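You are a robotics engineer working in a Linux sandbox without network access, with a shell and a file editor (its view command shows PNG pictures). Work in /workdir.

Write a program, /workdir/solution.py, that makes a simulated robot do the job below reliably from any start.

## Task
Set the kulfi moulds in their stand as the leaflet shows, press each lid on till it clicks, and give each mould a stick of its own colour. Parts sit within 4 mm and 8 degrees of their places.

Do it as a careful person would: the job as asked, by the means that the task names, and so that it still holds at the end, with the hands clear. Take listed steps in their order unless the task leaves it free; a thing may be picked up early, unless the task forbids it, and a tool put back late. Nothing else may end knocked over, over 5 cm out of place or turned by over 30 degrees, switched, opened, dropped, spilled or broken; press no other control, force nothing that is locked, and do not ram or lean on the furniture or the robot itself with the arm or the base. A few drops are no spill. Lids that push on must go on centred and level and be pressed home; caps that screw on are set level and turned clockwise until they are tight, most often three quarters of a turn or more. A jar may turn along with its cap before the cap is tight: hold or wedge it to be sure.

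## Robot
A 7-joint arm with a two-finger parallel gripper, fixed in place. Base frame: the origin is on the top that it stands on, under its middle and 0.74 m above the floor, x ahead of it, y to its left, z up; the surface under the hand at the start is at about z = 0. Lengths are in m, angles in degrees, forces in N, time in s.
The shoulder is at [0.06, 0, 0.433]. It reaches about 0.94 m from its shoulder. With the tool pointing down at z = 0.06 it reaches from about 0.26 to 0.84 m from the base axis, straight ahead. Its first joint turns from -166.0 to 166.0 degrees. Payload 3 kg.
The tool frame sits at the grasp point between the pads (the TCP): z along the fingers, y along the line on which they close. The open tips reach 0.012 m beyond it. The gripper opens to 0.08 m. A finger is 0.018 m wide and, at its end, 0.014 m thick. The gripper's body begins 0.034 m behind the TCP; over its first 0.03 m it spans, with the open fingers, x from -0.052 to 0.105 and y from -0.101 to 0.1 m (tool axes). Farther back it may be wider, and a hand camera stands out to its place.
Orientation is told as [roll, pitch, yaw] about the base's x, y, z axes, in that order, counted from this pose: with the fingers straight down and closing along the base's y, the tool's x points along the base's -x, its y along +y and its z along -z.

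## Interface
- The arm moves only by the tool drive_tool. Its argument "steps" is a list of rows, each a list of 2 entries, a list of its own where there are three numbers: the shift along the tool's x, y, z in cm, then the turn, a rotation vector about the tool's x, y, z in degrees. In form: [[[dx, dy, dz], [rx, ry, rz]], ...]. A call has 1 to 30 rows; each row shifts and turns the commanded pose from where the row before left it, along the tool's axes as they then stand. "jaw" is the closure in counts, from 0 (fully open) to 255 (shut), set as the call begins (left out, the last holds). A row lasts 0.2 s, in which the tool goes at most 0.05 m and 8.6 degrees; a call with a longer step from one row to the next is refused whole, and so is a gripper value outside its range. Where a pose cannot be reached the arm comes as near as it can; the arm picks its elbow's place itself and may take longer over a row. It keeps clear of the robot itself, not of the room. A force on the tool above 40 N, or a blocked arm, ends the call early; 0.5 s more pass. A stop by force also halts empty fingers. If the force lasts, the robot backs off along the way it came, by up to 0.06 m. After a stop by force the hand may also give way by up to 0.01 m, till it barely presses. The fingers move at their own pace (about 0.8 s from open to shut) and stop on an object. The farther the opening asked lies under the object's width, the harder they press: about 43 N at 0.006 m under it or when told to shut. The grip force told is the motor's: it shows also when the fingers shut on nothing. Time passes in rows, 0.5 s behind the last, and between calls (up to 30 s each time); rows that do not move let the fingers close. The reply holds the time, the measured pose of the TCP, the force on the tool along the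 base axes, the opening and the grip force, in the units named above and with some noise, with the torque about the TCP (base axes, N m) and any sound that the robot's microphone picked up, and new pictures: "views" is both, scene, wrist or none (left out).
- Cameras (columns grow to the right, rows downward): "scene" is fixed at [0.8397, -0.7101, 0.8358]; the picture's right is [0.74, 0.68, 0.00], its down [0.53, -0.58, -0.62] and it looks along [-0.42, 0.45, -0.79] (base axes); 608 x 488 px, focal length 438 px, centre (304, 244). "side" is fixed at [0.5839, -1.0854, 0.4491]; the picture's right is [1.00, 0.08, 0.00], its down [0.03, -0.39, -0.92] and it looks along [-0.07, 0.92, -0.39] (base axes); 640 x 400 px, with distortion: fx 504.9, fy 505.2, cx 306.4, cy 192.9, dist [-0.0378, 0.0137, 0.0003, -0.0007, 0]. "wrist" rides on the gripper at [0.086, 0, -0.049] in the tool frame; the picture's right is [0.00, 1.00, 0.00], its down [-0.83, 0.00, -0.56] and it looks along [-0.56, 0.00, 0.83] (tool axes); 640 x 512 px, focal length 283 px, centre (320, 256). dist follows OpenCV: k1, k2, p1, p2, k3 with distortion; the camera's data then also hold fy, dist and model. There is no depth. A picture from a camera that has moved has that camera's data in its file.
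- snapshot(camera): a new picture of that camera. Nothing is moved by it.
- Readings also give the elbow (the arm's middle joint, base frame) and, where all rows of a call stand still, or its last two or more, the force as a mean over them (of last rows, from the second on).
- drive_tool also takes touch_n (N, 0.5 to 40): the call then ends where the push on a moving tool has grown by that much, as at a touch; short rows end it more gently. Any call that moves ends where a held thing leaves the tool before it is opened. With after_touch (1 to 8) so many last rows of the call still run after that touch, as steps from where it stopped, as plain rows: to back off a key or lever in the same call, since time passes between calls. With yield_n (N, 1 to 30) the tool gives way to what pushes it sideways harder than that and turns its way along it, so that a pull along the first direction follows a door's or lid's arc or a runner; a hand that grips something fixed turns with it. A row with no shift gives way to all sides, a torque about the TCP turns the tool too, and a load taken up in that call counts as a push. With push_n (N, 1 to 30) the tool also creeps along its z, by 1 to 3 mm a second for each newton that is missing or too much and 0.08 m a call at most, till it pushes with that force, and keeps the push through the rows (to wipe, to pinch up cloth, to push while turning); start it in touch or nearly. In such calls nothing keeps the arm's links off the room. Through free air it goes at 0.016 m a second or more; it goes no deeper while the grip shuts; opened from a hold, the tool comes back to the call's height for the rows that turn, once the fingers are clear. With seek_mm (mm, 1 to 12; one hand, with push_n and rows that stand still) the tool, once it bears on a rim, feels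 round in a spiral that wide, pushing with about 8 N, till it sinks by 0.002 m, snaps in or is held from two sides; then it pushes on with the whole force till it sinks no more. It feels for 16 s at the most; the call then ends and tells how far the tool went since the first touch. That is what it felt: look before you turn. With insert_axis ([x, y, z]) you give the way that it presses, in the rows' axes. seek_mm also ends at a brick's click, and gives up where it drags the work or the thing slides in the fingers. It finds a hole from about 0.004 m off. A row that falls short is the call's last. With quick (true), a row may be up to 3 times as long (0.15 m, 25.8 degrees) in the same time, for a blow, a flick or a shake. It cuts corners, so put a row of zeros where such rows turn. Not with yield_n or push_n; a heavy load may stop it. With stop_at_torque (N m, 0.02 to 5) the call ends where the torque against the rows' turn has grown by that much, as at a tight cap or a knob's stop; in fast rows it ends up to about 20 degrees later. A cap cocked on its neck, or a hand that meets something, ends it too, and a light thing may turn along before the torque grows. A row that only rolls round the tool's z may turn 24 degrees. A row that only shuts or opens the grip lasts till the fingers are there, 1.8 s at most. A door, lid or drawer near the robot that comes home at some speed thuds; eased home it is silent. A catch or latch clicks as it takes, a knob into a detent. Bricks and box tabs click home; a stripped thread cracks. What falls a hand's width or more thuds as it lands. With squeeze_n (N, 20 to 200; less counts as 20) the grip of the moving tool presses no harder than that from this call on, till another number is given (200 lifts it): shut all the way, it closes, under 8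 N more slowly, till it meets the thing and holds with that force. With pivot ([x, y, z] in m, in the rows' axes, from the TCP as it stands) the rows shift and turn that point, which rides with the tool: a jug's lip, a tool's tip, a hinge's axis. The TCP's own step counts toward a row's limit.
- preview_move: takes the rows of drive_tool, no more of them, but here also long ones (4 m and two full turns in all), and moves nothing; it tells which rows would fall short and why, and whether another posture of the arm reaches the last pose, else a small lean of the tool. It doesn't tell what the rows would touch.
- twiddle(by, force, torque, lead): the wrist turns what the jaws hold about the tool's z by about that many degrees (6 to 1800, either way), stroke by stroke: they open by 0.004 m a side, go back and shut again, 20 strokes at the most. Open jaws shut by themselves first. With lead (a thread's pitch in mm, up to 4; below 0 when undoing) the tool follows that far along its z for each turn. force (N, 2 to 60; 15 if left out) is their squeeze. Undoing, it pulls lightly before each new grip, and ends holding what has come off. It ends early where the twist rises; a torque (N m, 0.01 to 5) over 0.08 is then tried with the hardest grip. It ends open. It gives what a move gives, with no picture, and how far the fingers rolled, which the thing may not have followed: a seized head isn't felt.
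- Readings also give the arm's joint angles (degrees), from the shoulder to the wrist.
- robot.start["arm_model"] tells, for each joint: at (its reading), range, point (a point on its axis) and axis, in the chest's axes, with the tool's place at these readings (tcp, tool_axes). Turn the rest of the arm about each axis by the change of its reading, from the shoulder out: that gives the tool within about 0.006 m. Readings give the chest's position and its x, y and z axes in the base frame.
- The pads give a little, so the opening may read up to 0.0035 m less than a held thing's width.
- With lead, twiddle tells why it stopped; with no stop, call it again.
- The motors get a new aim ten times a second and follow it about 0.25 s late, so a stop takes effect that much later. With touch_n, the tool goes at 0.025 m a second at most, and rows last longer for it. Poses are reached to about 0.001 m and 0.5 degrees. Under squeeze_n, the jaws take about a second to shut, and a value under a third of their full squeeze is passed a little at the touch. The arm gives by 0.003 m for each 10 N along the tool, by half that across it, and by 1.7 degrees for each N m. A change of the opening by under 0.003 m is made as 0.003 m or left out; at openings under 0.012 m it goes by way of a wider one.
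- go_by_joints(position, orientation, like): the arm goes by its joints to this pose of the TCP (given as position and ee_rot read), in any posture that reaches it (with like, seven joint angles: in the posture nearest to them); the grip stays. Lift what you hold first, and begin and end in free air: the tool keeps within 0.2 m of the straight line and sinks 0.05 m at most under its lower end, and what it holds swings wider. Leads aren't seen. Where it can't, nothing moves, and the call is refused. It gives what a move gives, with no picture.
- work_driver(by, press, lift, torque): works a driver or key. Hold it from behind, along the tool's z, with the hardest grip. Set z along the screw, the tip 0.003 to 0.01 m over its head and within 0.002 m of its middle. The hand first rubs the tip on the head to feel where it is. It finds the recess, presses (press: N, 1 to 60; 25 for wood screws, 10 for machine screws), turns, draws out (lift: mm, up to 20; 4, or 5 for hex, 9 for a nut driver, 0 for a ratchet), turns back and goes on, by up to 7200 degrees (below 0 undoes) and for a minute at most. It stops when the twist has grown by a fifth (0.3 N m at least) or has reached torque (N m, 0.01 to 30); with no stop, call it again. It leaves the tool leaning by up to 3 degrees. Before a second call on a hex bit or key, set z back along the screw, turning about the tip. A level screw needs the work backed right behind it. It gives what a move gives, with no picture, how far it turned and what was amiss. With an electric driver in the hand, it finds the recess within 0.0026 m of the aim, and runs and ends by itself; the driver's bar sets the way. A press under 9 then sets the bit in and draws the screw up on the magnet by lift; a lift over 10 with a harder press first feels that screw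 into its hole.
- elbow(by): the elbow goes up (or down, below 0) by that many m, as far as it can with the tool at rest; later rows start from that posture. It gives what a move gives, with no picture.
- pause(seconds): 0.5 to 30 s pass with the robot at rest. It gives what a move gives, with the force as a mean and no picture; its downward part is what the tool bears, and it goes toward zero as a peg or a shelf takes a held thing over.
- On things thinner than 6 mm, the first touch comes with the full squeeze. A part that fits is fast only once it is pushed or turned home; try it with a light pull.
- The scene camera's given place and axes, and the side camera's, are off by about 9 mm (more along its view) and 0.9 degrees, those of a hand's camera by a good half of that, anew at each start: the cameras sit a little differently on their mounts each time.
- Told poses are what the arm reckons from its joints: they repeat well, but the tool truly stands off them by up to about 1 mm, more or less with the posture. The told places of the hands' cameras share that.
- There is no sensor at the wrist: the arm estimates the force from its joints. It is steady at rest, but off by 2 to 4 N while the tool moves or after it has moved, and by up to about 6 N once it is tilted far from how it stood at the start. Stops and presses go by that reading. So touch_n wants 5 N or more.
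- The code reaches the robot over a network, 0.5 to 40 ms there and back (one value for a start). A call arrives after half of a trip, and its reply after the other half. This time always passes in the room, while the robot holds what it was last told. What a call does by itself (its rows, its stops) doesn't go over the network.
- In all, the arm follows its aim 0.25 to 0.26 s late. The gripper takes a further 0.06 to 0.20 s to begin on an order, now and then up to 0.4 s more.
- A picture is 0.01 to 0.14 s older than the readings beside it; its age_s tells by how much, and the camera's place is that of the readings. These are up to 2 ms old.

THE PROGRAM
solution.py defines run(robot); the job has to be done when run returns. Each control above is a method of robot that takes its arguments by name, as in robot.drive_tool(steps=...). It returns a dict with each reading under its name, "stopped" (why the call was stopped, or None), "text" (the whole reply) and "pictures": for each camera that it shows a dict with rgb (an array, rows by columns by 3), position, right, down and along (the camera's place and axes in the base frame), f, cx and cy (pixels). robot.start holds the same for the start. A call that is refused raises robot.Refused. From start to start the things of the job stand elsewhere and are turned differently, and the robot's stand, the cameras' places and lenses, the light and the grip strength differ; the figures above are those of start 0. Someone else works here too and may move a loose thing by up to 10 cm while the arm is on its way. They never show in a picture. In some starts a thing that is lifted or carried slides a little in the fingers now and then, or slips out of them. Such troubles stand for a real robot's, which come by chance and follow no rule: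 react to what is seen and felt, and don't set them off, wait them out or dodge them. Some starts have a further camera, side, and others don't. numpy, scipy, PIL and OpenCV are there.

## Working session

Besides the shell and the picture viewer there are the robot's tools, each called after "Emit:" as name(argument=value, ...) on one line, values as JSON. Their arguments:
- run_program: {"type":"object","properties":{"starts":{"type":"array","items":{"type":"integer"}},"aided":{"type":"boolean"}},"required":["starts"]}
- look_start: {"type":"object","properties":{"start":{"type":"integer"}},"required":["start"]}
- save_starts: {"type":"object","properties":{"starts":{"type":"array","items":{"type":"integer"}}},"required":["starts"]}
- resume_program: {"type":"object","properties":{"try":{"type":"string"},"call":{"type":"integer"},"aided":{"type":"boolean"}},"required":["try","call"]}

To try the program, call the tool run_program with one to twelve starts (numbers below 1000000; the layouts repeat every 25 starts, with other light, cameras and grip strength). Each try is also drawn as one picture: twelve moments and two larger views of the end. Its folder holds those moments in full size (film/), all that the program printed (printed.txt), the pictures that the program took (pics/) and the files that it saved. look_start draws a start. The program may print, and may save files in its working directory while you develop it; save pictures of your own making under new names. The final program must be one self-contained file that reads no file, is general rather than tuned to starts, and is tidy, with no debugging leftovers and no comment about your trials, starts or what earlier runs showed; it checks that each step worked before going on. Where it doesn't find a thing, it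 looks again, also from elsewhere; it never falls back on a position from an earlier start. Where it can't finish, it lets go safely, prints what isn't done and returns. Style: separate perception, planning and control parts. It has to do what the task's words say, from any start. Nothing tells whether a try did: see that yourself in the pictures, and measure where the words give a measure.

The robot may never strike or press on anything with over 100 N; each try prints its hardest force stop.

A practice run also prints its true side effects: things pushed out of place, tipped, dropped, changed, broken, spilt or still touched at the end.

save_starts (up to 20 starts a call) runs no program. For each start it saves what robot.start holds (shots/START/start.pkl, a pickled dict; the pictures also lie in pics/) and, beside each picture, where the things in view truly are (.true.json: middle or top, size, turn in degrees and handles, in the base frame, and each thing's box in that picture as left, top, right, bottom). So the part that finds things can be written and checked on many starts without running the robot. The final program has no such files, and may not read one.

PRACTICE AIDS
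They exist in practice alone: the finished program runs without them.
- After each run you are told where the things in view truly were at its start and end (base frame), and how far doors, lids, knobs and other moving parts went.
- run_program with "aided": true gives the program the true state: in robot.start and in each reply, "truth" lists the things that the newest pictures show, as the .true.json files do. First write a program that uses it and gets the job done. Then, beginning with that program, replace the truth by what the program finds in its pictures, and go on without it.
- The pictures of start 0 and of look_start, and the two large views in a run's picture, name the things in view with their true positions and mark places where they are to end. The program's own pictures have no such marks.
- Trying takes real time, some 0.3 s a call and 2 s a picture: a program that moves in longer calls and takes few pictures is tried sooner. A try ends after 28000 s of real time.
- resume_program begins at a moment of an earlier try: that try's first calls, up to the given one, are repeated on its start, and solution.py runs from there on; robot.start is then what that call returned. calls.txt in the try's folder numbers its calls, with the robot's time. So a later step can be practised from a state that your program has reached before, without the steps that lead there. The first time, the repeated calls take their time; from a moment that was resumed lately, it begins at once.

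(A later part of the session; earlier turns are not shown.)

```bash
cd /workdir && ls && wc -l src/*.py && cat src/p0_head.py
```

```text
bak
dev
pics
runs
shots
solution.py
src
start0
view
  284 src/p0_head.py
  697 src/p1_see.py
  333 src/p2_plan.py
  128 src/p3_ctrl.py
  419 src/p4_job.py
 1861 total
"""Set the kulfi moulds in their stand as the leaflet shows, press a lid on each and add its stick.

Parts: the kit and its geometry, perception, planning, control, and the job itself.
Lengths are in metres, angles in degrees, places in the base frame unless said otherwise.
"""
import copy
from dataclasses import dataclass, field, replace

import cv2
import numpy as np
from scipy.optimize import least_squares
from scipy.spatial.transform import Rotation

# ======================================================================================
# The kit and its geometry
# ======================================================================================

COLOURS = ("pink", "yellow", "green")
UP = np.array([0.0, 0.0, 1.0])
TOOL_DOWN = np.diag([-1.0, 1.0, -1.0])
CAMERA_PLACE = np.array([0.086, 0.0, -0.049])

MOULD_HEIGHT, MOULD_RADIUS, MOULD_FOOT_RADIUS = 0.075, 0.021, 0.014
LID_HEIGHT, LID_RADIUS, LID_ROOF, BOSS_HEIGHT, BOSS_RADIUS = 0.012, 0.0246, 0.003, 0.004, 0.0085
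STICK_LENGTH, HANDLE_LENGTH, HANDLE_RADIUS, SHAFT_RADIUS = 0.104, 0.044, 0.006, 0.0028
HEIGHT = {"mould": MOULD_HEIGHT, "lid": LID_HEIGHT, "stick": STICK_LENGTH}
RADIUS = {"mould": MOULD_RADIUS, "lid": LID_RADIUS, "stick": HANDLE_RADIUS}

STAND_HALF, STAND_TOP, STAND_FLOOR = np.array([0.105, 0.070]), 0.048, 0.008
HOLE_RADIUS, HOLE_PITCH = 0.0191, 0.068
TRAY_FLOOR, TRAY_RIM, TRAY_BAR, TRAY_WALL = 0.008, 0.014, 0.044, 0.0055
TRAY_LOW, TRAY_HIGH = np.array([-0.12, -0.1]), np.array([0.12, 0.093])
TRAY_PITCH, LID_ROW, STICK_ROW = 0.078, -0.070, 0.062
PLATE_LOW, PLATE_HIGH = (-0.3, -0.22, 0.072), (0.151, 0.22, 0.10)
SHEET_WIDTH, SHEET_HEIGHT, SHEET_SLOPE = 0.42, 0.297, 60.0


def turn(axis, angle):
    return Rotation.from_euler(axis, angle, degrees=True).as_matrix()


def unit(vector):
    return vector / np.linalg.norm(vector, axis=-1, keepdims=True)


def dot(a, b):
    return (a * b).sum(-1)


def azimuth(vector):
    return float(np.degrees(np.arctan2(vector[1], vector[0])))


def wrap(angle):
    return (angle + 180.0) % 360.0 - 180.0


def axes_along(axis):
    """The axes that the least rotation of the vertical onto this direction gives; there may be many at once."""
    level = np.hypot(axis[..., 0], axis[..., 1]) + 1e-12
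    hinge = np.cross(UP, axis + [1e-12, 0.0, 0.0]) / level[..., None]
    return Rotation.from_rotvec(hinge * np.arctan2(level, axis[..., 2])[..., None]).as_matrix()


def tilt_of(direction):
    return float(np.degrees(np.arccos(np.clip(direction[2], -1, 1))))


def at_height(point, z):
    return np.array([point[0], point[1], z])


def apart(a, b):
    """The distance of two places as seen from above."""
    return float(np.hypot(a[0] - b[0], a[1] - b[1]))


@dataclass
class Pose:
    """A frame: its origin, and its axes as columns."""
    p: np.ndarray
    R: np.ndarray

    def outward(self, points):
        return self.p + np.asarray(points, float) @ self.R.T

    def inward(self, points):
        return (np.asarray(points, float) - self.p) @ self.R

    def then(self, inner):
        """The frame that stands at inner within this one."""
        return Pose(self.outward(inner.p), self.R @ inner.R)

    def inverse(self):
        return Pose(-self.p @ self.R, self.R.T)

    def shifted(self, shift):
        return Pose(self.p + shift, self.R)

    def raised(self, height):
        return self.shifted(height * UP)

    @property
    def yaw(self):
        return azimuth(self.R[:, 0])


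ORIGIN = Pose(np.zeros(3), np.eye(3))


def on_bench(place, yaw):
    return Pose(at_height(place, 0.0), turn("z", yaw))


def tool_axes(heading, lean=0.0):
    """Fingers down, closing across the heading, their tips leaning ahead; the camera is behind."""
    return turn("z", heading) @ turn("y", -lean) @ TOOL_DOWN


def told_pose(reading):
    return Pose(np.array(reading["position"], float), turn("xyz", reading["ee_rot"]) @ TOOL_DOWN)


@dataclass(eq=False)
class Part:
    """A mould, lid or stick: the middle of its upper face (a lid's without the boss), and its axes, z upward.

    While a pose is searched for, top and axes may hold many at once.
    """
    kind: str
    colour: str
    top: np.ndarray
    axes: np.ndarray = field(default_factory=lambda: np.eye(3))
    doubtful: bool = False

    @property
    def frame(self):
        return Pose(self.top, self.axes)

    @property
    def middle(self):
        return self.top - self.axes[..., 2] * HEIGHT[self.kind] / 2

    @property
    def tilt(self):
        return tilt_of(self.axes[:, 2])

    @property
    def points(self):
        return self.frame.outward(part_points(self.kind))

    def moved(self, shift):
        return replace(self, top=self.top + shift)

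    def laid(self, middle, axis):
        return replace(self, top=middle + axis * HEIGHT[self.kind] / 2, axes=axes_along(axis))

    def __str__(self):
        return f"{self.colour} {self.kind}"


@dataclass
class Hold:
    """A part in the fingers: its top in the tool's frame, and the lean and roll of the tool against it."""
    part: Part
    top: np.ndarray
    lean: float
    roll: float = 0.0

    @property
    def frame(self):
        return Pose(self.top, tool_axes(0.0, self.lean).T @ turn("x", self.roll))

    def carried(self, tool):
        """The part where it is with the tool at this pose."""
        frame = tool.then(self.frame)
        return replace(self.part, top=frame.p, axes=frame.R)

    def tool_pose(self, top, heading):
        """Where the tool has to be for the part to stand upright with its top here."""
        return Pose(top, turn("z", heading)).then(self.frame.inverse())


@dataclass(eq=False)
class Socket:
    """One place in the stand; row 0 is the back row, column 0 the left one."""
    row: int
    column: int
    colour: str = None
    parts: dict = field(default_factory=dict)
    clicked: bool = False

    @property
    def uppermost(self):
        return next(reversed(self.parts.values()), None)

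    @property
    def local(self):
        return np.array([self.column - 1.0, 0.5 - self.row, 0.0]) * HOLE_PITCH

    def __str__(self):
        return f"{('back', 'front')[self.row]} {('left', 'middle', 'right')[self.column]} place"


@dataclass
class Bench:
    """What is known of the things. The y axes of stand, trays and leaflet point to the back."""
    stand: Pose = None
    leaflet: Pose = None
    trays: list = field(default_factory=list)
    loose: list = field(default_factory=list)
    sockets: list = field(default_factory=list)
    attempts: list = field(default_factory=list)

    def parts(self):
        return self.loose + self.placed()

    def placed(self):
        return [part for socket in self.sockets for part in socket.parts.values()]

    def headings_tried(self, part):
        return [heading for top, heading in self.attempts if np.linalg.norm(top - part.top) < 0.008]

    def move_stand(self, stand):
        for part in self.placed():
            part.top = stand.outward(self.stand.inward(part.top))
        self.stand = stand
        return self


def hull_points(low, high, low_end=None, high_end=None, spacing=0.006):
    """Points on a block whose (x, y) bounds go from low..high to low_end..high_end along z."""
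    counts = [int(np.ceil(abs(b - a) / spacing)) + 1 for a, b in zip(low, high)]
    grid = np.stack(np.meshgrid(*[np.linspace(0, 1, n) for n in counts]), -1).reshape(-1, 3)
    grid = grid[((grid == 0) | (grid == 1)).any(1)]
    start, stop = np.tile(low, (len(grid), 1)), np.tile(high, (len(grid), 1))
    if low_end is not None:
        start[:, :2] += grid[:, 2:] * np.subtract(low_end, low[:2])
        stop[:, :2] += grid[:, 2:] * np.subtract(high_end, high[:2])
    return start + grid * (stop - start)


def ring_points(radius, heights, count=24):
    angles = np.linspace(0, 2 * np.pi, count, endpoint=False)
    return np.concatenate([np.c_[r * np.cos(angles), r * np.sin(angles), np.full(count, z)]
                           for r, z in np.broadcast(radius, heights)])


FINGER_TIP, FINGER_HALF_WIDTH, FULL_OPENING = 0.012, 0.009, 0.08
HAND_BODY = np.concatenate([
    hull_points((-0.029, -0.103, -0.115), (0.029, 0.103, -0.034), (-0.019, -0.101), (0.019, 0.101), 0.009),
    hull_points((-0.052, -0.017, -0.082), (-0.030, 0.017, -0.043), spacing=0.009),
    hull_points((-0.013, -0.014, -0.013), (0.013, 0.014, 0.013), spacing=0.009) @ turn("y", -34).T
    + [0.089, 0.0, -0.062],
    np.linspace([0.03, 0.0, -0.098], [0.08, 0.0, -0.070], 7),
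    ring_points(0.046, np.arange(-0.24, -0.10, 0.02))])
FINGER = np.concatenate([
    hull_points((-0.009, 0.0, -0.007), (0.009, 0.014, FINGER_TIP), (-0.009, 0.0), (0.009, 0.012), 0.005),
    hull_points((-0.0105, 0.008, -0.027), (0.0105, 0.026, -0.007), (-0.009, 0.0), (0.009, 0.014), 0.007)])


def finger_points(opening):
    finger = FINGER + [0.0, opening / 2, 0.0]
    return np.concatenate([finger, finger * [1, -1, 1]])


def part_points(kind):
    """Points on a part, counted from its top."""
    if kind == "mould":
        return ring_points(np.linspace(MOULD_RADIUS, MOULD_FOOT_RADIUS, 6), np.linspace(0, -MOULD_HEIGHT, 6), 16)
    if kind == "lid":
        return ring_points(LID_RADIUS, [0.0, -LID_HEIGHT])
    heights = np.linspace(0, -STICK_LENGTH, 13)
    return ring_points(np.where(heights > -HANDLE_LENGTH, HANDLE_RADIUS, SHAFT_RADIUS), heights, 8)


def sheet_frame(leaflet):
    """The leaflet's face: the origin in the middle of its lower edge, y up the slope."""
    return Pose(leaflet.p, leaflet.R @ turn("x", SHEET_SLOPE))


class Trouble(Exception):
    """A step did not work."""
```

```bash
cd /workdir && sed -n 1,420p src/p1_see.py
```

```text
# ======================================================================================
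# Perception: pictures and edges
# ======================================================================================

FINGER_LINK = hull_points((-0.012, 0.016, -0.040), (0.012, 0.044, -0.012), (-0.010, 0.003), (0.010, 0.020), 0.03)
PLATE = hull_points(PLATE_LOW, PLATE_HIGH, spacing=0.01)
WORKSPACE = 1.05


def ramp(value, zero, one):
    return np.clip((value - zero) / (one - zero), 0.0, 1.0)


def edge_weight(length):
    return np.sqrt(np.minimum(length / 3, 1))


def small_move(values):
    """The frame for a shift and a rotation vector."""
    return Pose(np.array(values[:3], float), Rotation.from_rotvec(values[3:6], degrees=True).as_matrix())


def paint_maps(image):
    """For each colour of the kit, how well each pixel has it."""
    hue, saturation, value = cv2.split(cv2.cvtColor(image / 255, cv2.COLOR_RGB2HSV))
    lit = ramp(value, 0.04, 0.10)
    return {"pink": ramp(np.abs(wrap(hue - 345)), 32, 22) * ramp(saturation, 0.15, 0.23) * lit,
            "yellow": ramp(np.abs(wrap(hue - 46)), 15, 10) * ramp(saturation, 0.52, 0.62) * lit,
            "green": ramp(np.abs(wrap(hue - 102)), 52, 42) * ramp(saturation, 0.20, 0.29) * lit,
            "white": ramp(saturation, 0.28, 0.18) * ramp(value, 0.15, 0.25)}


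class View:
    """A picture of the wrist camera. Curves are arrays of short segments, of shape (..., count, 2, 3)."""

    def __init__(self, reading, mount_error):
        picture = reading["pictures"]["wrist"]
        self.image = cv2.GaussianBlur(picture["rgb"].astype(np.float32), (0, 0), 0.7)
        self.focal, self.centre = picture["f"], np.array([picture["cx"], picture["cy"]]) - 0.5
        self.tool = told_pose(reading)
        axes = np.array([picture["right"], picture["down"], picture["along"]], float).T
        self.told = Pose(self.tool.outward(CAMERA_PLACE), Rotation.from_matrix(axes).as_matrix())
        self.camera = self.told.then(mount_error)
        self.paint = paint_maps(self.image)
        self.grains = {}
        self.free = np.zeros(self.image.shape[:2], np.float32)
        self.free[3:-12, 3:-3] = 1
        for side in (1, -1):
            for piece in (FINGER[FINGER[:, 2] > -0.008], FINGER_LINK):
                self.cover(self.tool.outward((piece + [0.0, reading["width"] / 2, 0.0]) * [1, side, 1]))

    def project(self, points):
        local = self.camera.inward(points)
        return local[..., :2] / np.maximum(local[..., 2:], 1e-3) * self.focal + self.centre

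    def cover(self, points):
        """Leave out the pixels that a convex thing hides."""
        points = points[self.camera.inward(points)[:, 2] > 0.005]
        if len(points):
            hull = cv2.convexHull(np.round(self.project(points)).astype(np.int32))
            cv2.fillConvexPoly(self.free, hull, 0)
            cv2.polylines(self.free, [hull], True, 0, 5)

    def less(self, things):
        view = copy.copy(self)
        view.free = self.free.copy()
        for points in things:
            view.cover(points)
        return view

    def behind(self, things, place):
        """This view less what is hidden by those of the things that are nearer or higher than the place."""
        return self.less(points for points in things if points[:, 2].mean() > place[2]
                         or apart(points.mean(0), self.camera.p) < apart(place, self.camera.p) - 0.01)

    def places(self, height, step, reach):
        """The points at a height that a grid of pixels shows, as far as they are within reach."""
        rows, columns = np.mgrid[0:self.free.shape[0]:step, 0:self.free.shape[1]:step].reshape(2, -1)
        rays = np.c_[(np.c_[columns, rows] - self.centre) / self.focal, np.ones(len(rows))] @ self.camera.R.T
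        rays = rays[unit(rays)[:, 2] < (height - self.camera.p[2]) / reach]
        points = self.camera.p + rays * ((height - self.camera.p[2]) / rays[:, 2:])
        return points[np.hypot(points[:, 0], points[:, 1]) < WORKSPACE]

    @staticmethod
    def sample(layer, pixels):
        """A layer's values between its pixels, and zero outside."""
        flat = np.clip(pixels, -9, 9999).reshape(-1, 2).astype(np.float32)
        padded = np.concatenate([flat, np.zeros((1024 - len(flat) % 1024, 2), np.float32)]).reshape(-1, 1024, 2)
        values = cv2.remap(layer, padded, None, cv2.INTER_LINEAR)
        return values.reshape(-1, *layer.shape[2:])[:len(flat)].reshape(pixels.shape[:-1] + layer.shape[2:])

    def grain(self, blur):
        """For each pixel the doubled angle of the edge there, as a vector that is near 1 for a clear edge."""
        if blur not in self.grains:
            smooth = cv2.GaussianBlur(np.sqrt(self.image + 8), (0, 0), blur)
            across, down = (cv2.Sobel(smooth, -1, *order) * blur / 8 for order in ((1, 0), (0, 1)))
            xx, xy, yy = dot(across, across), dot(across, down), dot(down, down)
            self.grains[blur] = np.dstack([xx - yy, 2 * xy]) / (xx + yy + 0.12 ** 2)[..., None]
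        return self.grains[blur]

    def support(self, curves, blur=1.0, least=0.5):
        """How much of the curves' length the picture's edges bear out; at least that share has to be in sight."""
        ends = self.project(curves)
        middle, run = ends.mean(-2), ends[..., 1, :] - ends[..., 0, :]
        length = np.minimum(np.linalg.norm(run, axis=-1), 200) + 1e-9
        grain, seen = self.sample(self.grain(blur), middle), self.sample(self.free, middle)
        along = grain[..., 0] * (run[..., 1] ** 2 - run[..., 0] ** 2) - 2 * grain[..., 1] * run[..., 0] * run[..., 1]
        along /= dot(run, run) + 1e-9
        return dot(along * seen, length) / np.maximum(dot(seen, length), least * length.sum(-1))

    def in_sight(self, curves):
        return float(self.sample(self.free, self.project(curves.mean(-2))).mean())

    def nearest_edges(self, curves, reach):
        """For each segment: the clearest edge within reach across it, its normal, and its weight."""
        ends = self.project(curves)
        middle, run = ends.mean(1), ends[:, 1] - ends[:, 0]
        length = np.linalg.norm(run, axis=1) + 1e-9
        normal = run[:, ::-1] * [1, -1] / length[:, None]
        offsets = np.arange(-reach - 0.5, reach + 0.51, 0.25)
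        line = middle[:, None] + offsets[:, None] * normal[:, None]
        change = np.linalg.norm(self.sample(self.image, line + 0.75 * normal[:, None])
                                - self.sample(self.image, line - 0.75 * normal[:, None]), axis=-1)
        peak = (change[:, 1:-1] >= change[:, :-2]) & (change[:, 1:-1] >= change[:, 2:])
        merit = peak * change[:, 1:-1] * np.exp(-(offsets[1:-1] / reach) ** 2)
        best = merit.argmax(1) + 1
        strength = change[np.arange(len(best)), best] * (merit.max(1) > 0)
        weight = ramp(strength, 4, 14) * edge_weight(length) * (self.sample(self.free, middle) > 0.99)
        return middle + offsets[best][:, None] * normal, normal, weight

    def snugness(self, curves):
        """The share of the curves in sight that lies right on sharp edges; mere shading doesn't count."""
        ends = self.project(curves)
        edge, _, weight = self.nearest_edges(curves, 1.5)
        whole = edge_weight(np.linalg.norm(ends[:, 1] - ends[:, 0], axis=1)) * self.sample(self.free, ends.mean(1))
        return weight @ ramp(np.linalg.norm(edge - ends.mean(1), axis=1), 1.6, 0.6) / (whole.sum() + 1.0)


def fit_edges(views, model, guess, spread, reaches=(4.0, 2.5, 1.5)):
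    """The values, near the guess by about spread, for which model(values, view) lies on the pictures' edges."""
    guess, spread = np.array(guess, float), np.array(spread, float)
    change = np.zeros(len(guess))
    for reach in reaches:
        edges = [view.nearest_edges(model(guess + change * spread, view), reach) for view in views]
        scale = max(0.5, reach / 3)

        def misfit(trial):
            gaps = [dot(view.project(model(guess + trial * spread, view)).mean(1) - edge, normal) / scale
                    for view, (edge, normal, _) in zip(views, edges)]
            gaps, weights = np.concatenate(gaps), np.concatenate([weight for _, _, weight in edges])
            return np.concatenate([weights * np.sign(gaps) * np.sqrt(np.log1p(gaps ** 2)), trial])

        change = least_squares(misfit, change, xtol=1e-3, max_nfev=20).x
    return guess + change * spread


def peaks(places, scores, spacing, least, count):
    """The indices of the best scores whose places keep this far apart."""
    scores, chosen = scores.copy(), []
    while len(chosen) < count and len(scores) and scores.max() > least:
        chosen.append(int(scores.argmax()))
        scores[np.linalg.norm(places - places[chosen[-1]], axis=1) < spacing] = least
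    return chosen


# ======================================================================================
# Perception: the outlines of the things
# ======================================================================================

def around(radius, height, angle):
    return np.stack(np.broadcast_arrays(radius * np.cos(angle), radius * np.sin(angle), height), -1)


def segments(points):
    return np.stack([points[..., :-1, :], points[..., 1:, :]], -2)


def arc(radius, height, middle=0.0, half=np.pi, count=24):
    return segments(around(radius, height, middle + half * np.linspace(-1, 1, count + 1)))


def rectangle(low, high, height=0.0, count=12):
    corners = [(*low, height), (high[0], low[1], height), (*high, height), (low[0], high[1], height)]
    return np.concatenate([segments(np.linspace(a, b, count + 1)) for a, b in zip(corners, np.roll(corners, -1, 0))])


def facing(eye, radius, taper=0.0):
    """Toward where a round wall faces an eye, and how far to each side of that it is seen."""
    cosine = (radius + taper * eye[..., 2:]) / (np.hypot(eye[..., :1], eye[..., 1:2]) + 1e-9)
    return np.arctan2(eye[..., 1:2], eye[..., :1]), np.arccos(np.clip(cosine, -1, 1))


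def flanks(eye, radius, top, bottom, count, taper=0.0):
    """The two lines where a round wall turns out of sight; they shrink to nothing if it isn't seen."""
    bearing, half = facing(eye, radius, taper)
    heights = top + (bottom - top) * np.linspace(0, 1, count + 1) * (half > 0)
    return [segments(around(radius + taper * heights, heights, bearing + side * half)) for side in (-1, 1)]


def end_rim(eye, radius, height, side, count, taper=0.0, share=1.0):
    """Where a top (side 1) or a bottom (side -1) stands against the background: the far edge if its face is seen."""
    bearing, half = facing(eye - height * UP, radius, taper)
    seen = side * (eye[..., 2:] - height) > 0
    return arc(radius, height, bearing + np.pi * seen, share * np.where(seen, np.pi - half, half), count)


MOUTH_RADIUS, BELLY_RADIUS, BELLY, HEEL = 0.0196, 0.0188, -0.030, -0.0742
BORE_RADIUS, SKIRT_RADIUS = 0.0050, 0.0210
CROWN_RADIUS, TIP_RADIUS, CHAMFER, END_WEIGHT = 0.0035, 0.0014, 0.0038, 3


def mould_outline(eye, whole):
    upper = (BELLY_RADIUS - MOULD_RADIUS) / BELLY
    lower = (MOULD_FOOT_RADIUS - BELLY_RADIUS) / (HEEL - BELLY)
    bearing, half = facing(eye, MOULD_RADIUS, upper)
    curves = [end_rim(eye, MOULD_RADIUS, 0.0, 1, 24, upper),
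              arc(MOUTH_RADIUS, 0.0, bearing, 0.7 * half * (eye[..., 2:] > 0), 8),
              *flanks(eye, MOULD_RADIUS, 0.0, BELLY, 6, upper)]
    if whole:
        curves += [end_rim(eye, MOULD_FOOT_RADIUS, HEEL, -1, 10, lower),
                   *flanks(eye, BELLY_RADIUS - lower * BELLY, BELLY, HEEL, 9, lower)]
    return curves


def bore_in_sight(eye):
    """The height of that end of a lid's bore which faces the eye, and whether it shows."""
    rise = eye[..., 2:] / np.linalg.norm(eye, axis=-1, keepdims=True)
    return np.where(rise > 0, BOSS_HEIGHT, -LID_ROOF), (rise > 0.15) | (rise < -0.55)


def lid_outline(eye, whole):
    bearing, half = facing(eye, LID_RADIUS)
    height, shows = bore_in_sight(eye)
    curves = [end_rim(eye, LID_RADIUS, 0.0, 1, 20), end_rim(eye, LID_RADIUS, -LID_HEIGHT, -1, 16),
              arc(BORE_RADIUS, height, bearing, np.pi * shows, 10), *flanks(eye, LID_RADIUS, 0.0, -LID_HEIGHT, 3)]
    if whole:
        above, below = eye[..., 2:] > 0, eye[..., 2:] < -LID_HEIGHT
        curves += [arc(LID_RADIUS, 0.0, bearing, half * above, 12),
                   arc(BOSS_RADIUS, BOSS_HEIGHT, bearing, np.pi * above, 12),
                   arc(BOSS_RADIUS, 0.0, bearing, half * above, 6),
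                   arc(SKIRT_RADIUS, -LID_HEIGHT, bearing, np.pi * below, 18)]
    return curves


def stick_outline(eye, whole):
    steep = facing(eye, CROWN_RADIUS, (CROWN_RADIUS - HANDLE_RADIUS) / CHAMFER)[1] >= np.pi
    ends = [end_rim(eye, np.where(steep, HANDLE_RADIUS, CROWN_RADIUS), -CHAMFER * steep * 1.0, 1, 5, share=0.6),
            end_rim(eye, HANDLE_RADIUS, -HANDLE_LENGTH, -1, 6, share=0.8)]
    curves = flanks(eye, HANDLE_RADIUS, -CHAMFER - 0.001, -HANDLE_LENGTH, 10)
    if whole:
        tip, taper = STICK_LENGTH * UP, (SHAFT_RADIUS - TIP_RADIUS) / CHAMFER
        point = flanks(eye + tip, TIP_RADIUS, 0.85 * CHAMFER, 0.15 * CHAMFER, 3, taper)
        ends += 2 * [curve - tip for curve in point + [end_rim(eye + tip, TIP_RADIUS, 0.0, -1, 2, share=0.7)]]
        curves += flanks(eye, SHAFT_RADIUS, -HANDLE_LENGTH - 0.012, CHAMFER - STICK_LENGTH, 10)
    return curves + END_WEIGHT * ends


def eye_of(view, part):
    """Where the camera is in the part's frame."""
    return np.einsum("...ji,...j->...i", part.axes, view.camera.p - part.top)


def on_part(part, points):
    return part.top[..., None, :] + points @ np.swapaxes(part.axes, -1, -2)


def outline(view, part, whole=False):
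    """A part's edges as the view would show them; with whole also the faint ones and those a holder would hide."""
    shape = {"mould": mould_outline, "lid": lid_outline, "stick": stick_outline}[part.kind]
    curves = np.concatenate(shape(eye_of(view, part), whole), -3)
    return on_part(part, curves.reshape(*curves.shape[:-3], -1, 3)).reshape(curves.shape)


def painted_points(view, part, whole=False):
    """Points of a part that show its colour."""
    eye = eye_of(view, part)
    bearing, half = facing(eye, MOULD_RADIUS, (BELLY_RADIUS - MOULD_RADIUS) / BELLY)
    if part.kind == "mould":
        fan, depth = np.tile([-0.6, 0.0, 0.6], 3), np.repeat([-0.004, -0.014, -0.024], 3) * (2.7 if whole else 1.0)
        points = np.concatenate([around(MOULD_RADIUS + 0.09 * depth, depth, bearing + half * fan),
                                 around(MOUTH_RADIUS, -0.003, bearing + np.pi + fan[:3])], -2)
    elif part.kind == "lid":
        points = around(0.018, -0.003, bearing + np.linspace(0, 2 * np.pi, 10, endpoint=False))
    else:
        points = around(0.0, np.linspace(-0.002, 0.006 - (STICK_LENGTH if whole else HANDLE_LENGTH), 7), bearing)
    return on_part(part, points)


def hulls(parts, floor=0.0):
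    """Convex sets of points that stand for the parts, from a height upward."""
    return [np.maximum(part.points, [-np.inf, -np.inf, floor]) for part in parts]


# ======================================================================================
# Perception: moulds, lids and sticks
# ======================================================================================

SURE, NEW, HELD = 0.42, 0.55, 0.40
SIGHT = 0.60
UPRIGHT = 3.5


def paint_share(view, part, whole=False):
    """How much of a part has its colour in the picture; a lid's bore has to be dark."""
    pixels = view.project(painted_points(view, part, whole))
    seen = view.sample(view.free, pixels)
    share = dot(view.sample(view.paint[part.colour], pixels), seen) / np.maximum(seen.sum(-1), 0.5 * seen.shape[-1])
    if part.kind == "lid":
        height, shows = bore_in_sight(eye_of(view, part))
        bore = view.project(part.top + height * part.axes[..., 2])
        face = np.median(view.sample(view.image, pixels).sum(-1), axis=-1)
        dark = ramp(view.sample(view.image, bore).sum(-1) / (face + 1), 0.92, 0.75)
        share = share * np.maximum(dark, 0.7 - view.sample(view.free, bore) * shows[..., 0])
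    return share


def likeness(view, part, blur=1.0, known=False, whole=False):
    """How well a part fits the picture, from 0 to 1; less need show of a known one."""
    paint = 0.2 if known and part.kind == "mould" else 0.75
    return (np.maximum(view.support(outline(view, part, whole), blur, 0.35 if known else 0.8), 0)
            * ramp(paint_share(view, part, whole), paint / 4, paint))


def refine(views, part):
    """The part, slid along the bench till it lies on the pictures' edges."""
    def model(values, view):
        return outline(view, part.moved(at_height(values, 0.0)), part.tilt > 25)
    return part.moved(at_height(fit_edges(views, model, [0.0, 0.0], [0.01, 0.01]), 0.0))


def among(view, bench, part):
    """The view less what the other parts, the stand's top and the robot's plate hide of this one."""
    ends = np.array([view.camera.p, part.top, part.middle])
    if (ends.min(0) < np.add(PLATE_HIGH, 0.02)).all() and (ends.max(0) > np.subtract(PLATE_LOW, 0.02)).all():
        view = view.less([PLATE])
    if part.top[2] < STAND_TOP - 0.005:
        view = view.less([bench.stand.outward(rectangle(-STAND_HALF, STAND_HALF, STAND_TOP)[:, 0])])
    others = hulls(other for other in bench.loose if other is not part)
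    others += hulls((other for other in bench.placed() if other is not part), STAND_TOP)
    return view.behind([points for points in others if points[:, 2].max() > part.top[2] - 0.001
                        or apart(points.mean(0), part.top) > 0.01], part.top)


def locate(views, bench, part, least=SURE):
    """The top of a part that the newest view shows about where it was thought to be, or None."""
    views, whole = [among(view, bench, part) for view in views], part.tilt > 25
    shifts = np.mgrid[-6:7, -6:7, 0:1].reshape(3, -1).T * 0.001
    scores = likeness(views[-1], part.moved(shifts), 2.0, True, whole) - 5 * np.linalg.norm(shifts, axis=1)
    found = refine(views, part.moved(shifts[scores.argmax()]))
    return found.top if likeness(views[-1], found, 1.5, True, whole) > least else None


def standing_heights(bench, kind, places):
    """How high the tops of parts are that stand at these places: on a tray or the stand's floor, or beside them."""
    on_tray = (np.abs(bench.stand.inward(places)[:, :2]) < STAND_HALF).all(1) | (not bench.trays)
    for tray in bench.trays:
        spots = tray.inward(places)[:, :2]
        on_tray |= ((spots > TRAY_LOW) & (spots < TRAY_HIGH)).all(1)
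    return HEIGHT[kind] + TRAY_FLOOR * on_tray


def find_parts(view, bench):
    """The upright parts in a view besides the known ones. What one part explains is not counted for another."""
    rest, rated, found = view.less(hulls(bench.parts())), [], []
    for kind in HEIGHT:
        places = np.concatenate([
            grid[np.abs(standing_heights(bench, kind, grid) - grid[:, 2]) < 0.001]
            for grid in (rest.places(HEIGHT[kind] + floor, 2, SIGHT) for floor in (0.0, TRAY_FLOOR))])
        for colour in ("white",) if kind == "lid" else COLOURS:
            tops = places[paint_share(rest, Part(kind, colour, places)) > 0.4]
            scores = likeness(view, Part(kind, colour, tops), 1.5) if len(tops) else tops[:, 0]
            for index in peaks(tops, scores, RADIUS[kind], 0.35, 10):
                part = refine([view], Part(kind, colour, tops[index], doubtful=bool(bench.trays)))
                rated.append((likeness(view, part), part))
    for score, part in sorted(rated, key=lambda entry: -entry[0]):
        if score > NEW and rest.sample(rest.free, rest.project(painted_points(view, part))).mean() > 0.5:
            found.append(part)
            rest = rest.less(hulls([part]))
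    return found


def share_in_sight(view, bench, part):
    return among(view, bench, part).in_sight(outline(view, part))


def plain_to_see(view, bench, part):
    return share_in_sight(view, bench, part) > 0.85 and np.linalg.norm(part.top - view.camera.p) < SIGHT


def take_stock(bench, view):
    """Bring the list of loose parts in line with a view."""
    for part in [part for part in bench.loose if plain_to_see(view, bench, part)]:
        top = locate([view], bench, part)
        if top is None:
            bench.loose.remove(part)
        else:
            part.top = top
    for part in find_parts(view, bench):
        if all(np.linalg.norm(part.top - other.top) > RADIUS[part.kind] for other in bench.parts()):
            bench.loose.append(part)


def search_pose(views, part, middles):
    """The score and the pose, of any tilt, in which a part with its middle about these places best fits the views.

    Many poses are drawn, and the best breed new ones ever closer to themselves.
    """
    def rated(measure, middles, axes):
        return np.concatenate([np.mean([measure(view, part.laid(middles[k:k + 5000], axes[k:k + 5000]))
                                        for view in views], 0) for k in range(0, len(axes), 5000)])

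    def painted(points):
        shares = [view.sample(view.paint[part.colour] * view.free, view.project(points)) for view in views]
        return np.sort(shares, 0)[-2:].min(0)

    middles, draw = middles[painted(middles) > 0.5], np.random.default_rng(0)
    if not len(middles):
        return 0.0, part
```

```bash
cd /workdir && sed -n 420,700p src/p1_see.py
```

```text
        return 0.0, part
    middles, axes = draw.choice(middles, 400000), unit(draw.normal(size=(400000, 3)))
    reach = 0.45 * HEIGHT[part.kind] * axes
    best = np.argsort(-painted(middles + reach) - painted(middles - reach), kind="stable")[:DRAWS[part.kind]]
    for blur, shift, tip in ((3.5, 0.004, 0.1), (3.0, 0.003, 0.07), (2.0, 0.002, 0.05), (1.5, 0.001, 0.03), (1.5, 0, 0)):
        middles, axes = middles[best], axes[best]
        scores = rated(lambda view, poses: likeness(view, poses, blur, whole=True), middles, axes)
        parents = peaks(np.c_[middles, 0.03 * axes], scores, shift + 0.002, -1.0, 100)
        middles, axes = np.repeat(middles[parents], 30, 0), np.repeat(axes[parents], 30, 0)
        child = (np.arange(len(axes)) % 30 > 0)[:, None]
        middles = middles + child * draw.normal(size=axes.shape) * [shift, shift, 2 * shift]
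        axes = unit(axes + child * draw.normal(size=axes.shape) * tip * (2.5 if part.kind == "lid" else 1))
        axes[1::30] *= -1
        best = np.arange(len(axes))
    fits = [refine_freely(views, part.laid(middles[k], axes[k])) for k in range(0, min(len(axes), 120), 30)]
    scores = [np.mean([likeness(view, fit, 1.0, whole=True) for view in views]) for fit in fits]
    return max(scores), fits[np.argmax(scores)]


DRAWS = {"mould": 8000, "lid": 25000, "stick": 8000}


def refine_freely(views, part):
    def posed(values):
        return part.laid(part.middle + values[:3], unit(part.axes @ [values[3], values[4], 1.0]))
    return posed(fit_edges(views, lambda values, view: outline(view, posed(values), True), np.zeros(5),
                           [0.005, 0.005, 0.005, 0.15, 0.15]))


def uncluttered(view, bench, part):
    """The view less the leaflet and the known parts other than this one."""
    sheet = sheet_frame(bench.leaflet).outward(rectangle((-SHEET_WIDTH / 2, 0.02), (SHEET_WIDTH / 2, SHEET_HEIGHT)))
    return view.less([sheet[:, 0]] + hulls(other for other in bench.loose if other is not part)
                     + hulls((other for other in bench.placed() if other is not part), STAND_TOP))


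def spot_stray(view, bench, kind, colour):
    """A rough guess at a part that lies anyhow somewhere in the view, or None."""
    part = Part(kind, colour, np.zeros(3), doubtful=True)
    middles = np.concatenate([view.places(height, 2, SIGHT) for height in (0.012, 0.025, 0.055, 0.09)])
    score, part = search_pose([uncluttered(view, bench, part)], part, middles)
    return part if score > STRAY else None


def pin_down(views, bench, guess):
    """The part that views from several sides show near a rough guess, or None."""
    middles = np.mgrid[-0.05:0.05:0.002, -0.05:0.05:0.002, 0.004:0.13:0.002].reshape(3, -1).T
    score, part = search_pose([uncluttered(view, bench, guess) for view in views], guess,
                              middles + at_height(guess.middle, 0.0))
    if score < STRAY:
        return None
    return replace(part.laid(part.middle, UP) if part.tilt < UPRIGHT else part, doubtful=False)


STRAY = 0.35


def find_trays(bench):
    """The trays' poses, from the rows in which the loose parts stand."""
    rows = {"lid": LID_ROW, "mould": 0.0, "stick": STICK_ROW}
    places = np.array([part.top[:2] for part in bench.loose]).reshape(-1, 2)
    slots = np.array([[(k * TRAY_PITCH, rows[part.kind], 0.0) for k in (-1, 0, 1)] for part in bench.loose])

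    def misfit(values):
        gaps = on_bench(values, values[2]).outward(slots)[..., :2] - places[:, None]
        return gaps[np.arange(len(gaps)), dot(gaps, gaps).argmin(1)] / 0.005

    def members(values):
        return np.exp(-dot(misfit(values), misfit(values)) / 4).sum()

    trays = []
    guesses = [(*(place - (turn("z", yaw) @ slot)[:2]), yaw) for place, own in zip(places, slots) for slot in own
               for yaw in bench.stand.yaw + np.arange(-45, 46, 3)]
    for guess in sorted(guesses, key=members, reverse=True):
        if members(guess) > 2.2 and all(apart(guess, tray.p) > 0.25 for tray in trays):
            fit = least_squares(lambda values: misfit(values).ravel(), guess, loss="arctan", x_scale=[0.005, 0.005, 2])
            trays.append(on_bench(fit.x, fit.x[2]))
    return trays


def find_held(view, hold):
    """How a part now sits in the fingers, or None. It may have slid down; other changes need clear evidence."""
    def held(values):
        return Hold(hold.part, values[:3], *values[3:])

    def model(values, _):
        return outline(view, held(values).carried(view.tool), True)

    def likeliest(tilt, shifts):
        part = replace(hold, lean=hold.lean + tilt).carried(view.tool).moved(shifts @ view.tool.R.T)
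        scores = view.support(outline(view, part, True), 1.5) - 3 * np.linalg.norm(shifts, axis=1) - 0.003 * abs(tilt)
        return scores.max(), *(hold.top + shifts[scores.argmax()]), hold.lean + tilt, hold.roll

    def rated(guess, spread, handicap):
        values = fit_edges([view], model, guess, spread, (3.0, 2.0, 1.5))
        return view.snugness(model(values, view)) - handicap, held(values)

    tight, loose = [0.0002, 0.0002, 0.0005, 0.25, 0.25], [0.002, 0.0004, 0.002, 1.0, 1.0]
    slides = np.outer(np.arange(-0.002, 0.025, 0.0005), view.tool.R.T @ -UP)
    fits = [rated(likeliest(0, slides)[1:], tight, 0.0)]
    if fits[0][0] < 0.7:
        shifts = np.mgrid[-12:13, 0:1, -12:25].reshape(3, -1).T * 0.001
        guesses = sorted((likeliest(tilt, shifts) for tilt in range(-30, 31, 3)), reverse=True)
        fits += [rated(guess[1:], loose, 0.15) for guess in guesses[:5]]
    score, best = max(fits, key=lambda fit: fit[0])
    return best if score > HELD else None


# ======================================================================================
# Perception: the stand and the leaflet
# ======================================================================================

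def socket_ring(socket):
    """The middle, in the stand's frame, and the radius of the uppermost ring that a place shows."""
    for kind in ("lid", "mould"):
        if kind in socket.parts:
            return at_height(socket.local, socket.parts[kind].top[2]), RADIUS[kind]
    return at_height(socket.local, STAND_TOP), HOLE_RADIUS


def stand_curves(sockets):
    return np.concatenate([rectangle(-STAND_HALF, STAND_HALF, STAND_TOP)]
                          + [middle + arc(radius, 0.0, count=16) for middle, radius in map(socket_ring, sockets)])


def fit_stand(views, sockets, stand):
    curves = stand_curves(sockets)
    values = fit_edges(views, lambda values, _: on_bench(values, values[2]).outward(curves),
                       [*stand.p[:2], stand.yaw], [0.01, 0.01, 5.0])
    return on_bench(values, values[2])


def stand_view(view, bench):
    """The view less what the parts hide of the stand's top."""
    return view.behind(hulls(bench.loose), at_height(bench.stand.p, STAND_TOP)).less(hulls(bench.placed(), STAND_TOP))


def stand_evidence(view, bench):
    """How well a view bears out the stand's edges and its places; one of these may be hidden or changed."""
    bare, scores = stand_view(view, bench), []
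    for socket in bench.sockets:
        part = socket.uppermost
        if part is None:
            hole = bench.stand.outward(at_height(socket.local, STAND_TOP) + arc(HOLE_RADIUS, 0.0))
            scores.append(bare.support(hole, 1.5, 0.35))
        else:
            scores.append(likeness(among(view, bench, part), part, 2.0, True))
    edges = bare.support(bench.stand.outward(rectangle(-STAND_HALF, STAND_HALF, STAND_TOP)), 1.5, 0.5)
    return (edges + sorted(scores)[1] + np.mean(scores)) / 3


def guess_stands(view, bench):
    """Likely poses of the stand: each ring in the picture is tried as each of its places."""
    curves, rings, guesses = stand_curves(bench.sockets), {}, []
    yaws = range(0, 180, 2) if bench.stand is None else bench.stand.yaw + np.arange(-60, 61, 2)
    for middle, radius in map(socket_ring, bench.sockets):
        if radius not in rings:
            places = view.places(middle[2], 2, 0.9)
            if bench.stand is not None:
                places = places[np.linalg.norm(places - bench.stand.p, axis=1) < 0.25]
            scores = view.support(places[:, None, None] + arc(radius, 0.0, count=12), 1.5, 0.8)
            rings[radius] = places[peaks(places, scores, radius, 0.2, 40)]
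        for yaw in yaws if len(rings[radius]) else ():
            origins = rings[radius] - turn("z", yaw) @ middle
            scores = view.support(origins[:, None, None] + curves @ turn("z", yaw).T, 1.5, 0.7)
            guesses += [(scores[index], *origins[index][:2], yaw) for index in peaks(origins, scores, 0.02, 0.1, 2)]
    guesses = np.reshape(guesses, (-1, 4))
    stands = [on_bench(guesses[index, 1:], guesses[index, 3])
              for index in peaks(guesses[:, 1:] * [1, 1, 0.002], guesses[:, 0], 0.01, 0.1, 5)]
    return stands if bench.stand is None else stands + [bench.stand]


def find_stand(view, bench):
    """The stand's pose, or None."""
    stands = [fit_stand([view], bench.sockets, stand) for stand in guess_stands(view, bench)]
    scores = [stand_evidence(view, copy.deepcopy(bench).move_stand(stand)) for stand in stands]
    return stands[np.argmax(scores)] if stands and max(scores) > NEW else None


def confirm_stand(view, bench):
    """The stand's pose if the view shows it about where it was thought to be, or None."""
    view = stand_view(view, bench)
    empty = [Socket(socket.row, socket.column) for socket in bench.sockets]
    stand = fit_stand([view], empty, bench.stand)
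    return stand if view.support(stand.outward(stand_curves(empty)), 1.5, 0.15) > NEW else None


def calibrate(views, bench):
    """The stand's pose and the error of the camera's mount, from views of the empty stand from all sides."""
    curves, spread = stand_curves(bench.sockets), np.array([0.05, 0.05, 20.0, 0.005, 0.005, 0.009, 0.7, 0.7, 0.7])

    def model(values, view):
        true_camera = view.told.then(small_move(values[3:]))
        return view.camera.outward(true_camera.inward(on_bench(values, values[2]).outward(curves)))

    def fitting(values, view):
        return view.support(model(values, view), 1.5, 0.7)

    def unshifted(stand):
        return np.r_[stand.p[:2], stand.yaw, np.zeros(6)]

    seen = []
    for view in views:
        fits = [fit_edges([view], model, unshifted(stand), spread, (8.0, 5.0, 3.0, 1.5))
                for stand in guess_stands(view, bench)]
        best = max(fits, key=lambda values: fitting(values, view))
        if fitting(best, view) > NEW:
            seen.append((view, view.project(model(best, view))))
    guess = unshifted(bench.stand)

    def misfit(change):
        gaps = [view.project(model(guess + change * spread, view)) - pixels for view, pixels in seen]
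        return np.concatenate([np.ravel(gaps) / 2, change])

    guess = guess + least_squares(misfit, np.zeros(9), loss="soft_l1").x * spread
    values = fit_edges(views, model, guess, spread, (3.0, 2.0, 1.5))
    if len(views) < 3 or min(fitting(values, view) for view in views) < NEW:
        raise Trouble("the views of the stand do not agree")
    return on_bench(values, values[2]), small_move(values[3:])


PLAN_MIDDLE, PLAN_HALF = np.array([0.1008, 0.0454, 0.0]), np.array([0.0519, 0.0345])
PLAN_SCALE, DISC_RADIUS, DOT_RADIUS = 0.488, 0.0115, 0.0018


def plan_curves(sockets):
    """The leaflet's drawing of the stand from above, in the sheet's frame."""
    return PLAN_MIDDLE + np.concatenate([rectangle(-PLAN_HALF, PLAN_HALF, count=6)]
                                        + [PLAN_SCALE * s.local + arc(DISC_RADIUS, 0.0, count=8) for s in sockets])


def sheet_curves(sockets):
    edges = rectangle((-SHEET_WIDTH / 2, 0.0), (SHEET_WIDTH / 2, SHEET_HEIGHT), count=8)
    return np.concatenate([edges[edges[:, :, 1].max(1) < SHEET_HEIGHT / 2], plan_curves(sockets)])


def find_leaflet(view, sockets, stand):
    """The pose of the leaflet if it stands behind the stand, or None."""
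    curves, found = sheet_curves(sockets), []
    grid = np.mgrid[-0.2:0.2:0.005, 0.12:0.42:0.005, 0:1].reshape(3, -1).T
    origins = stand.outward(grid)
    for yaw in stand.yaw + np.arange(-39, 40, 3):
        turned = sheet_frame(on_bench((0.0, 0.0), yaw)).outward(curves)
        scores = view.support(origins[:, None, None] + turned, 2.0, 0.8)
        found += [(scores[index], *origins[index][:2], yaw) for index in peaks(origins, scores, 0.02, 0.1, 2)]

    def model(values, _):
        return sheet_frame(on_bench(values, values[2])).outward(curves)

    fits = [fit_edges([view], model, guess[1:], [0.02, 0.02, 5.0]) for guess in sorted(found, reverse=True)[:6]]
    rated = [(view.support(model(values, view), 1.0, 0.8), *values) for values in fits]
    if not rated or max(rated)[0] < SURE:
        return None
    return on_bench(max(rated)[1:], max(rated)[3])


def read_leaflet(view, sockets, leaflet):
    """The colour that the leaflet's plan shows in each place, or None if it isn't clear."""
    curves = plan_curves(sockets)

    def sheet(values):
        return sheet_frame(leaflet).then(small_move(values))

    values = fit_edges([view], lambda values, _: sheet(values).outward(curves), np.zeros(6),
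                       [0.01, 0.01, 0.005, 2.0, 2.0, 2.0], (6.0, 4.0, 2.5, 1.5))
    if view.support(sheet(values).outward(curves), 1.0, 1.0) < SURE:
        return None
    colours = []
    for socket in sockets:
        spot, paper = (view.sample(view.image, view.project(sheet(values).outward(
            PLAN_MIDDLE + PLAN_SCALE * socket.local + ring_points(radius, [0.0])))).mean(0)
            for radius in (DOT_RADIUS / 2, 0.75 * DISC_RADIUS))
        hue, saturation, _ = cv2.cvtColor(np.float32([[spot / paper]]), cv2.COLOR_RGB2HSV)[0, 0]
        misses = [abs(wrap(hue - own)) for own in (338, 45, 125)]
        if saturation < 0.12 or min(misses) > 35:
            return None
        colours.append(COLOURS[int(np.argmin(misses))])
    return colours
```

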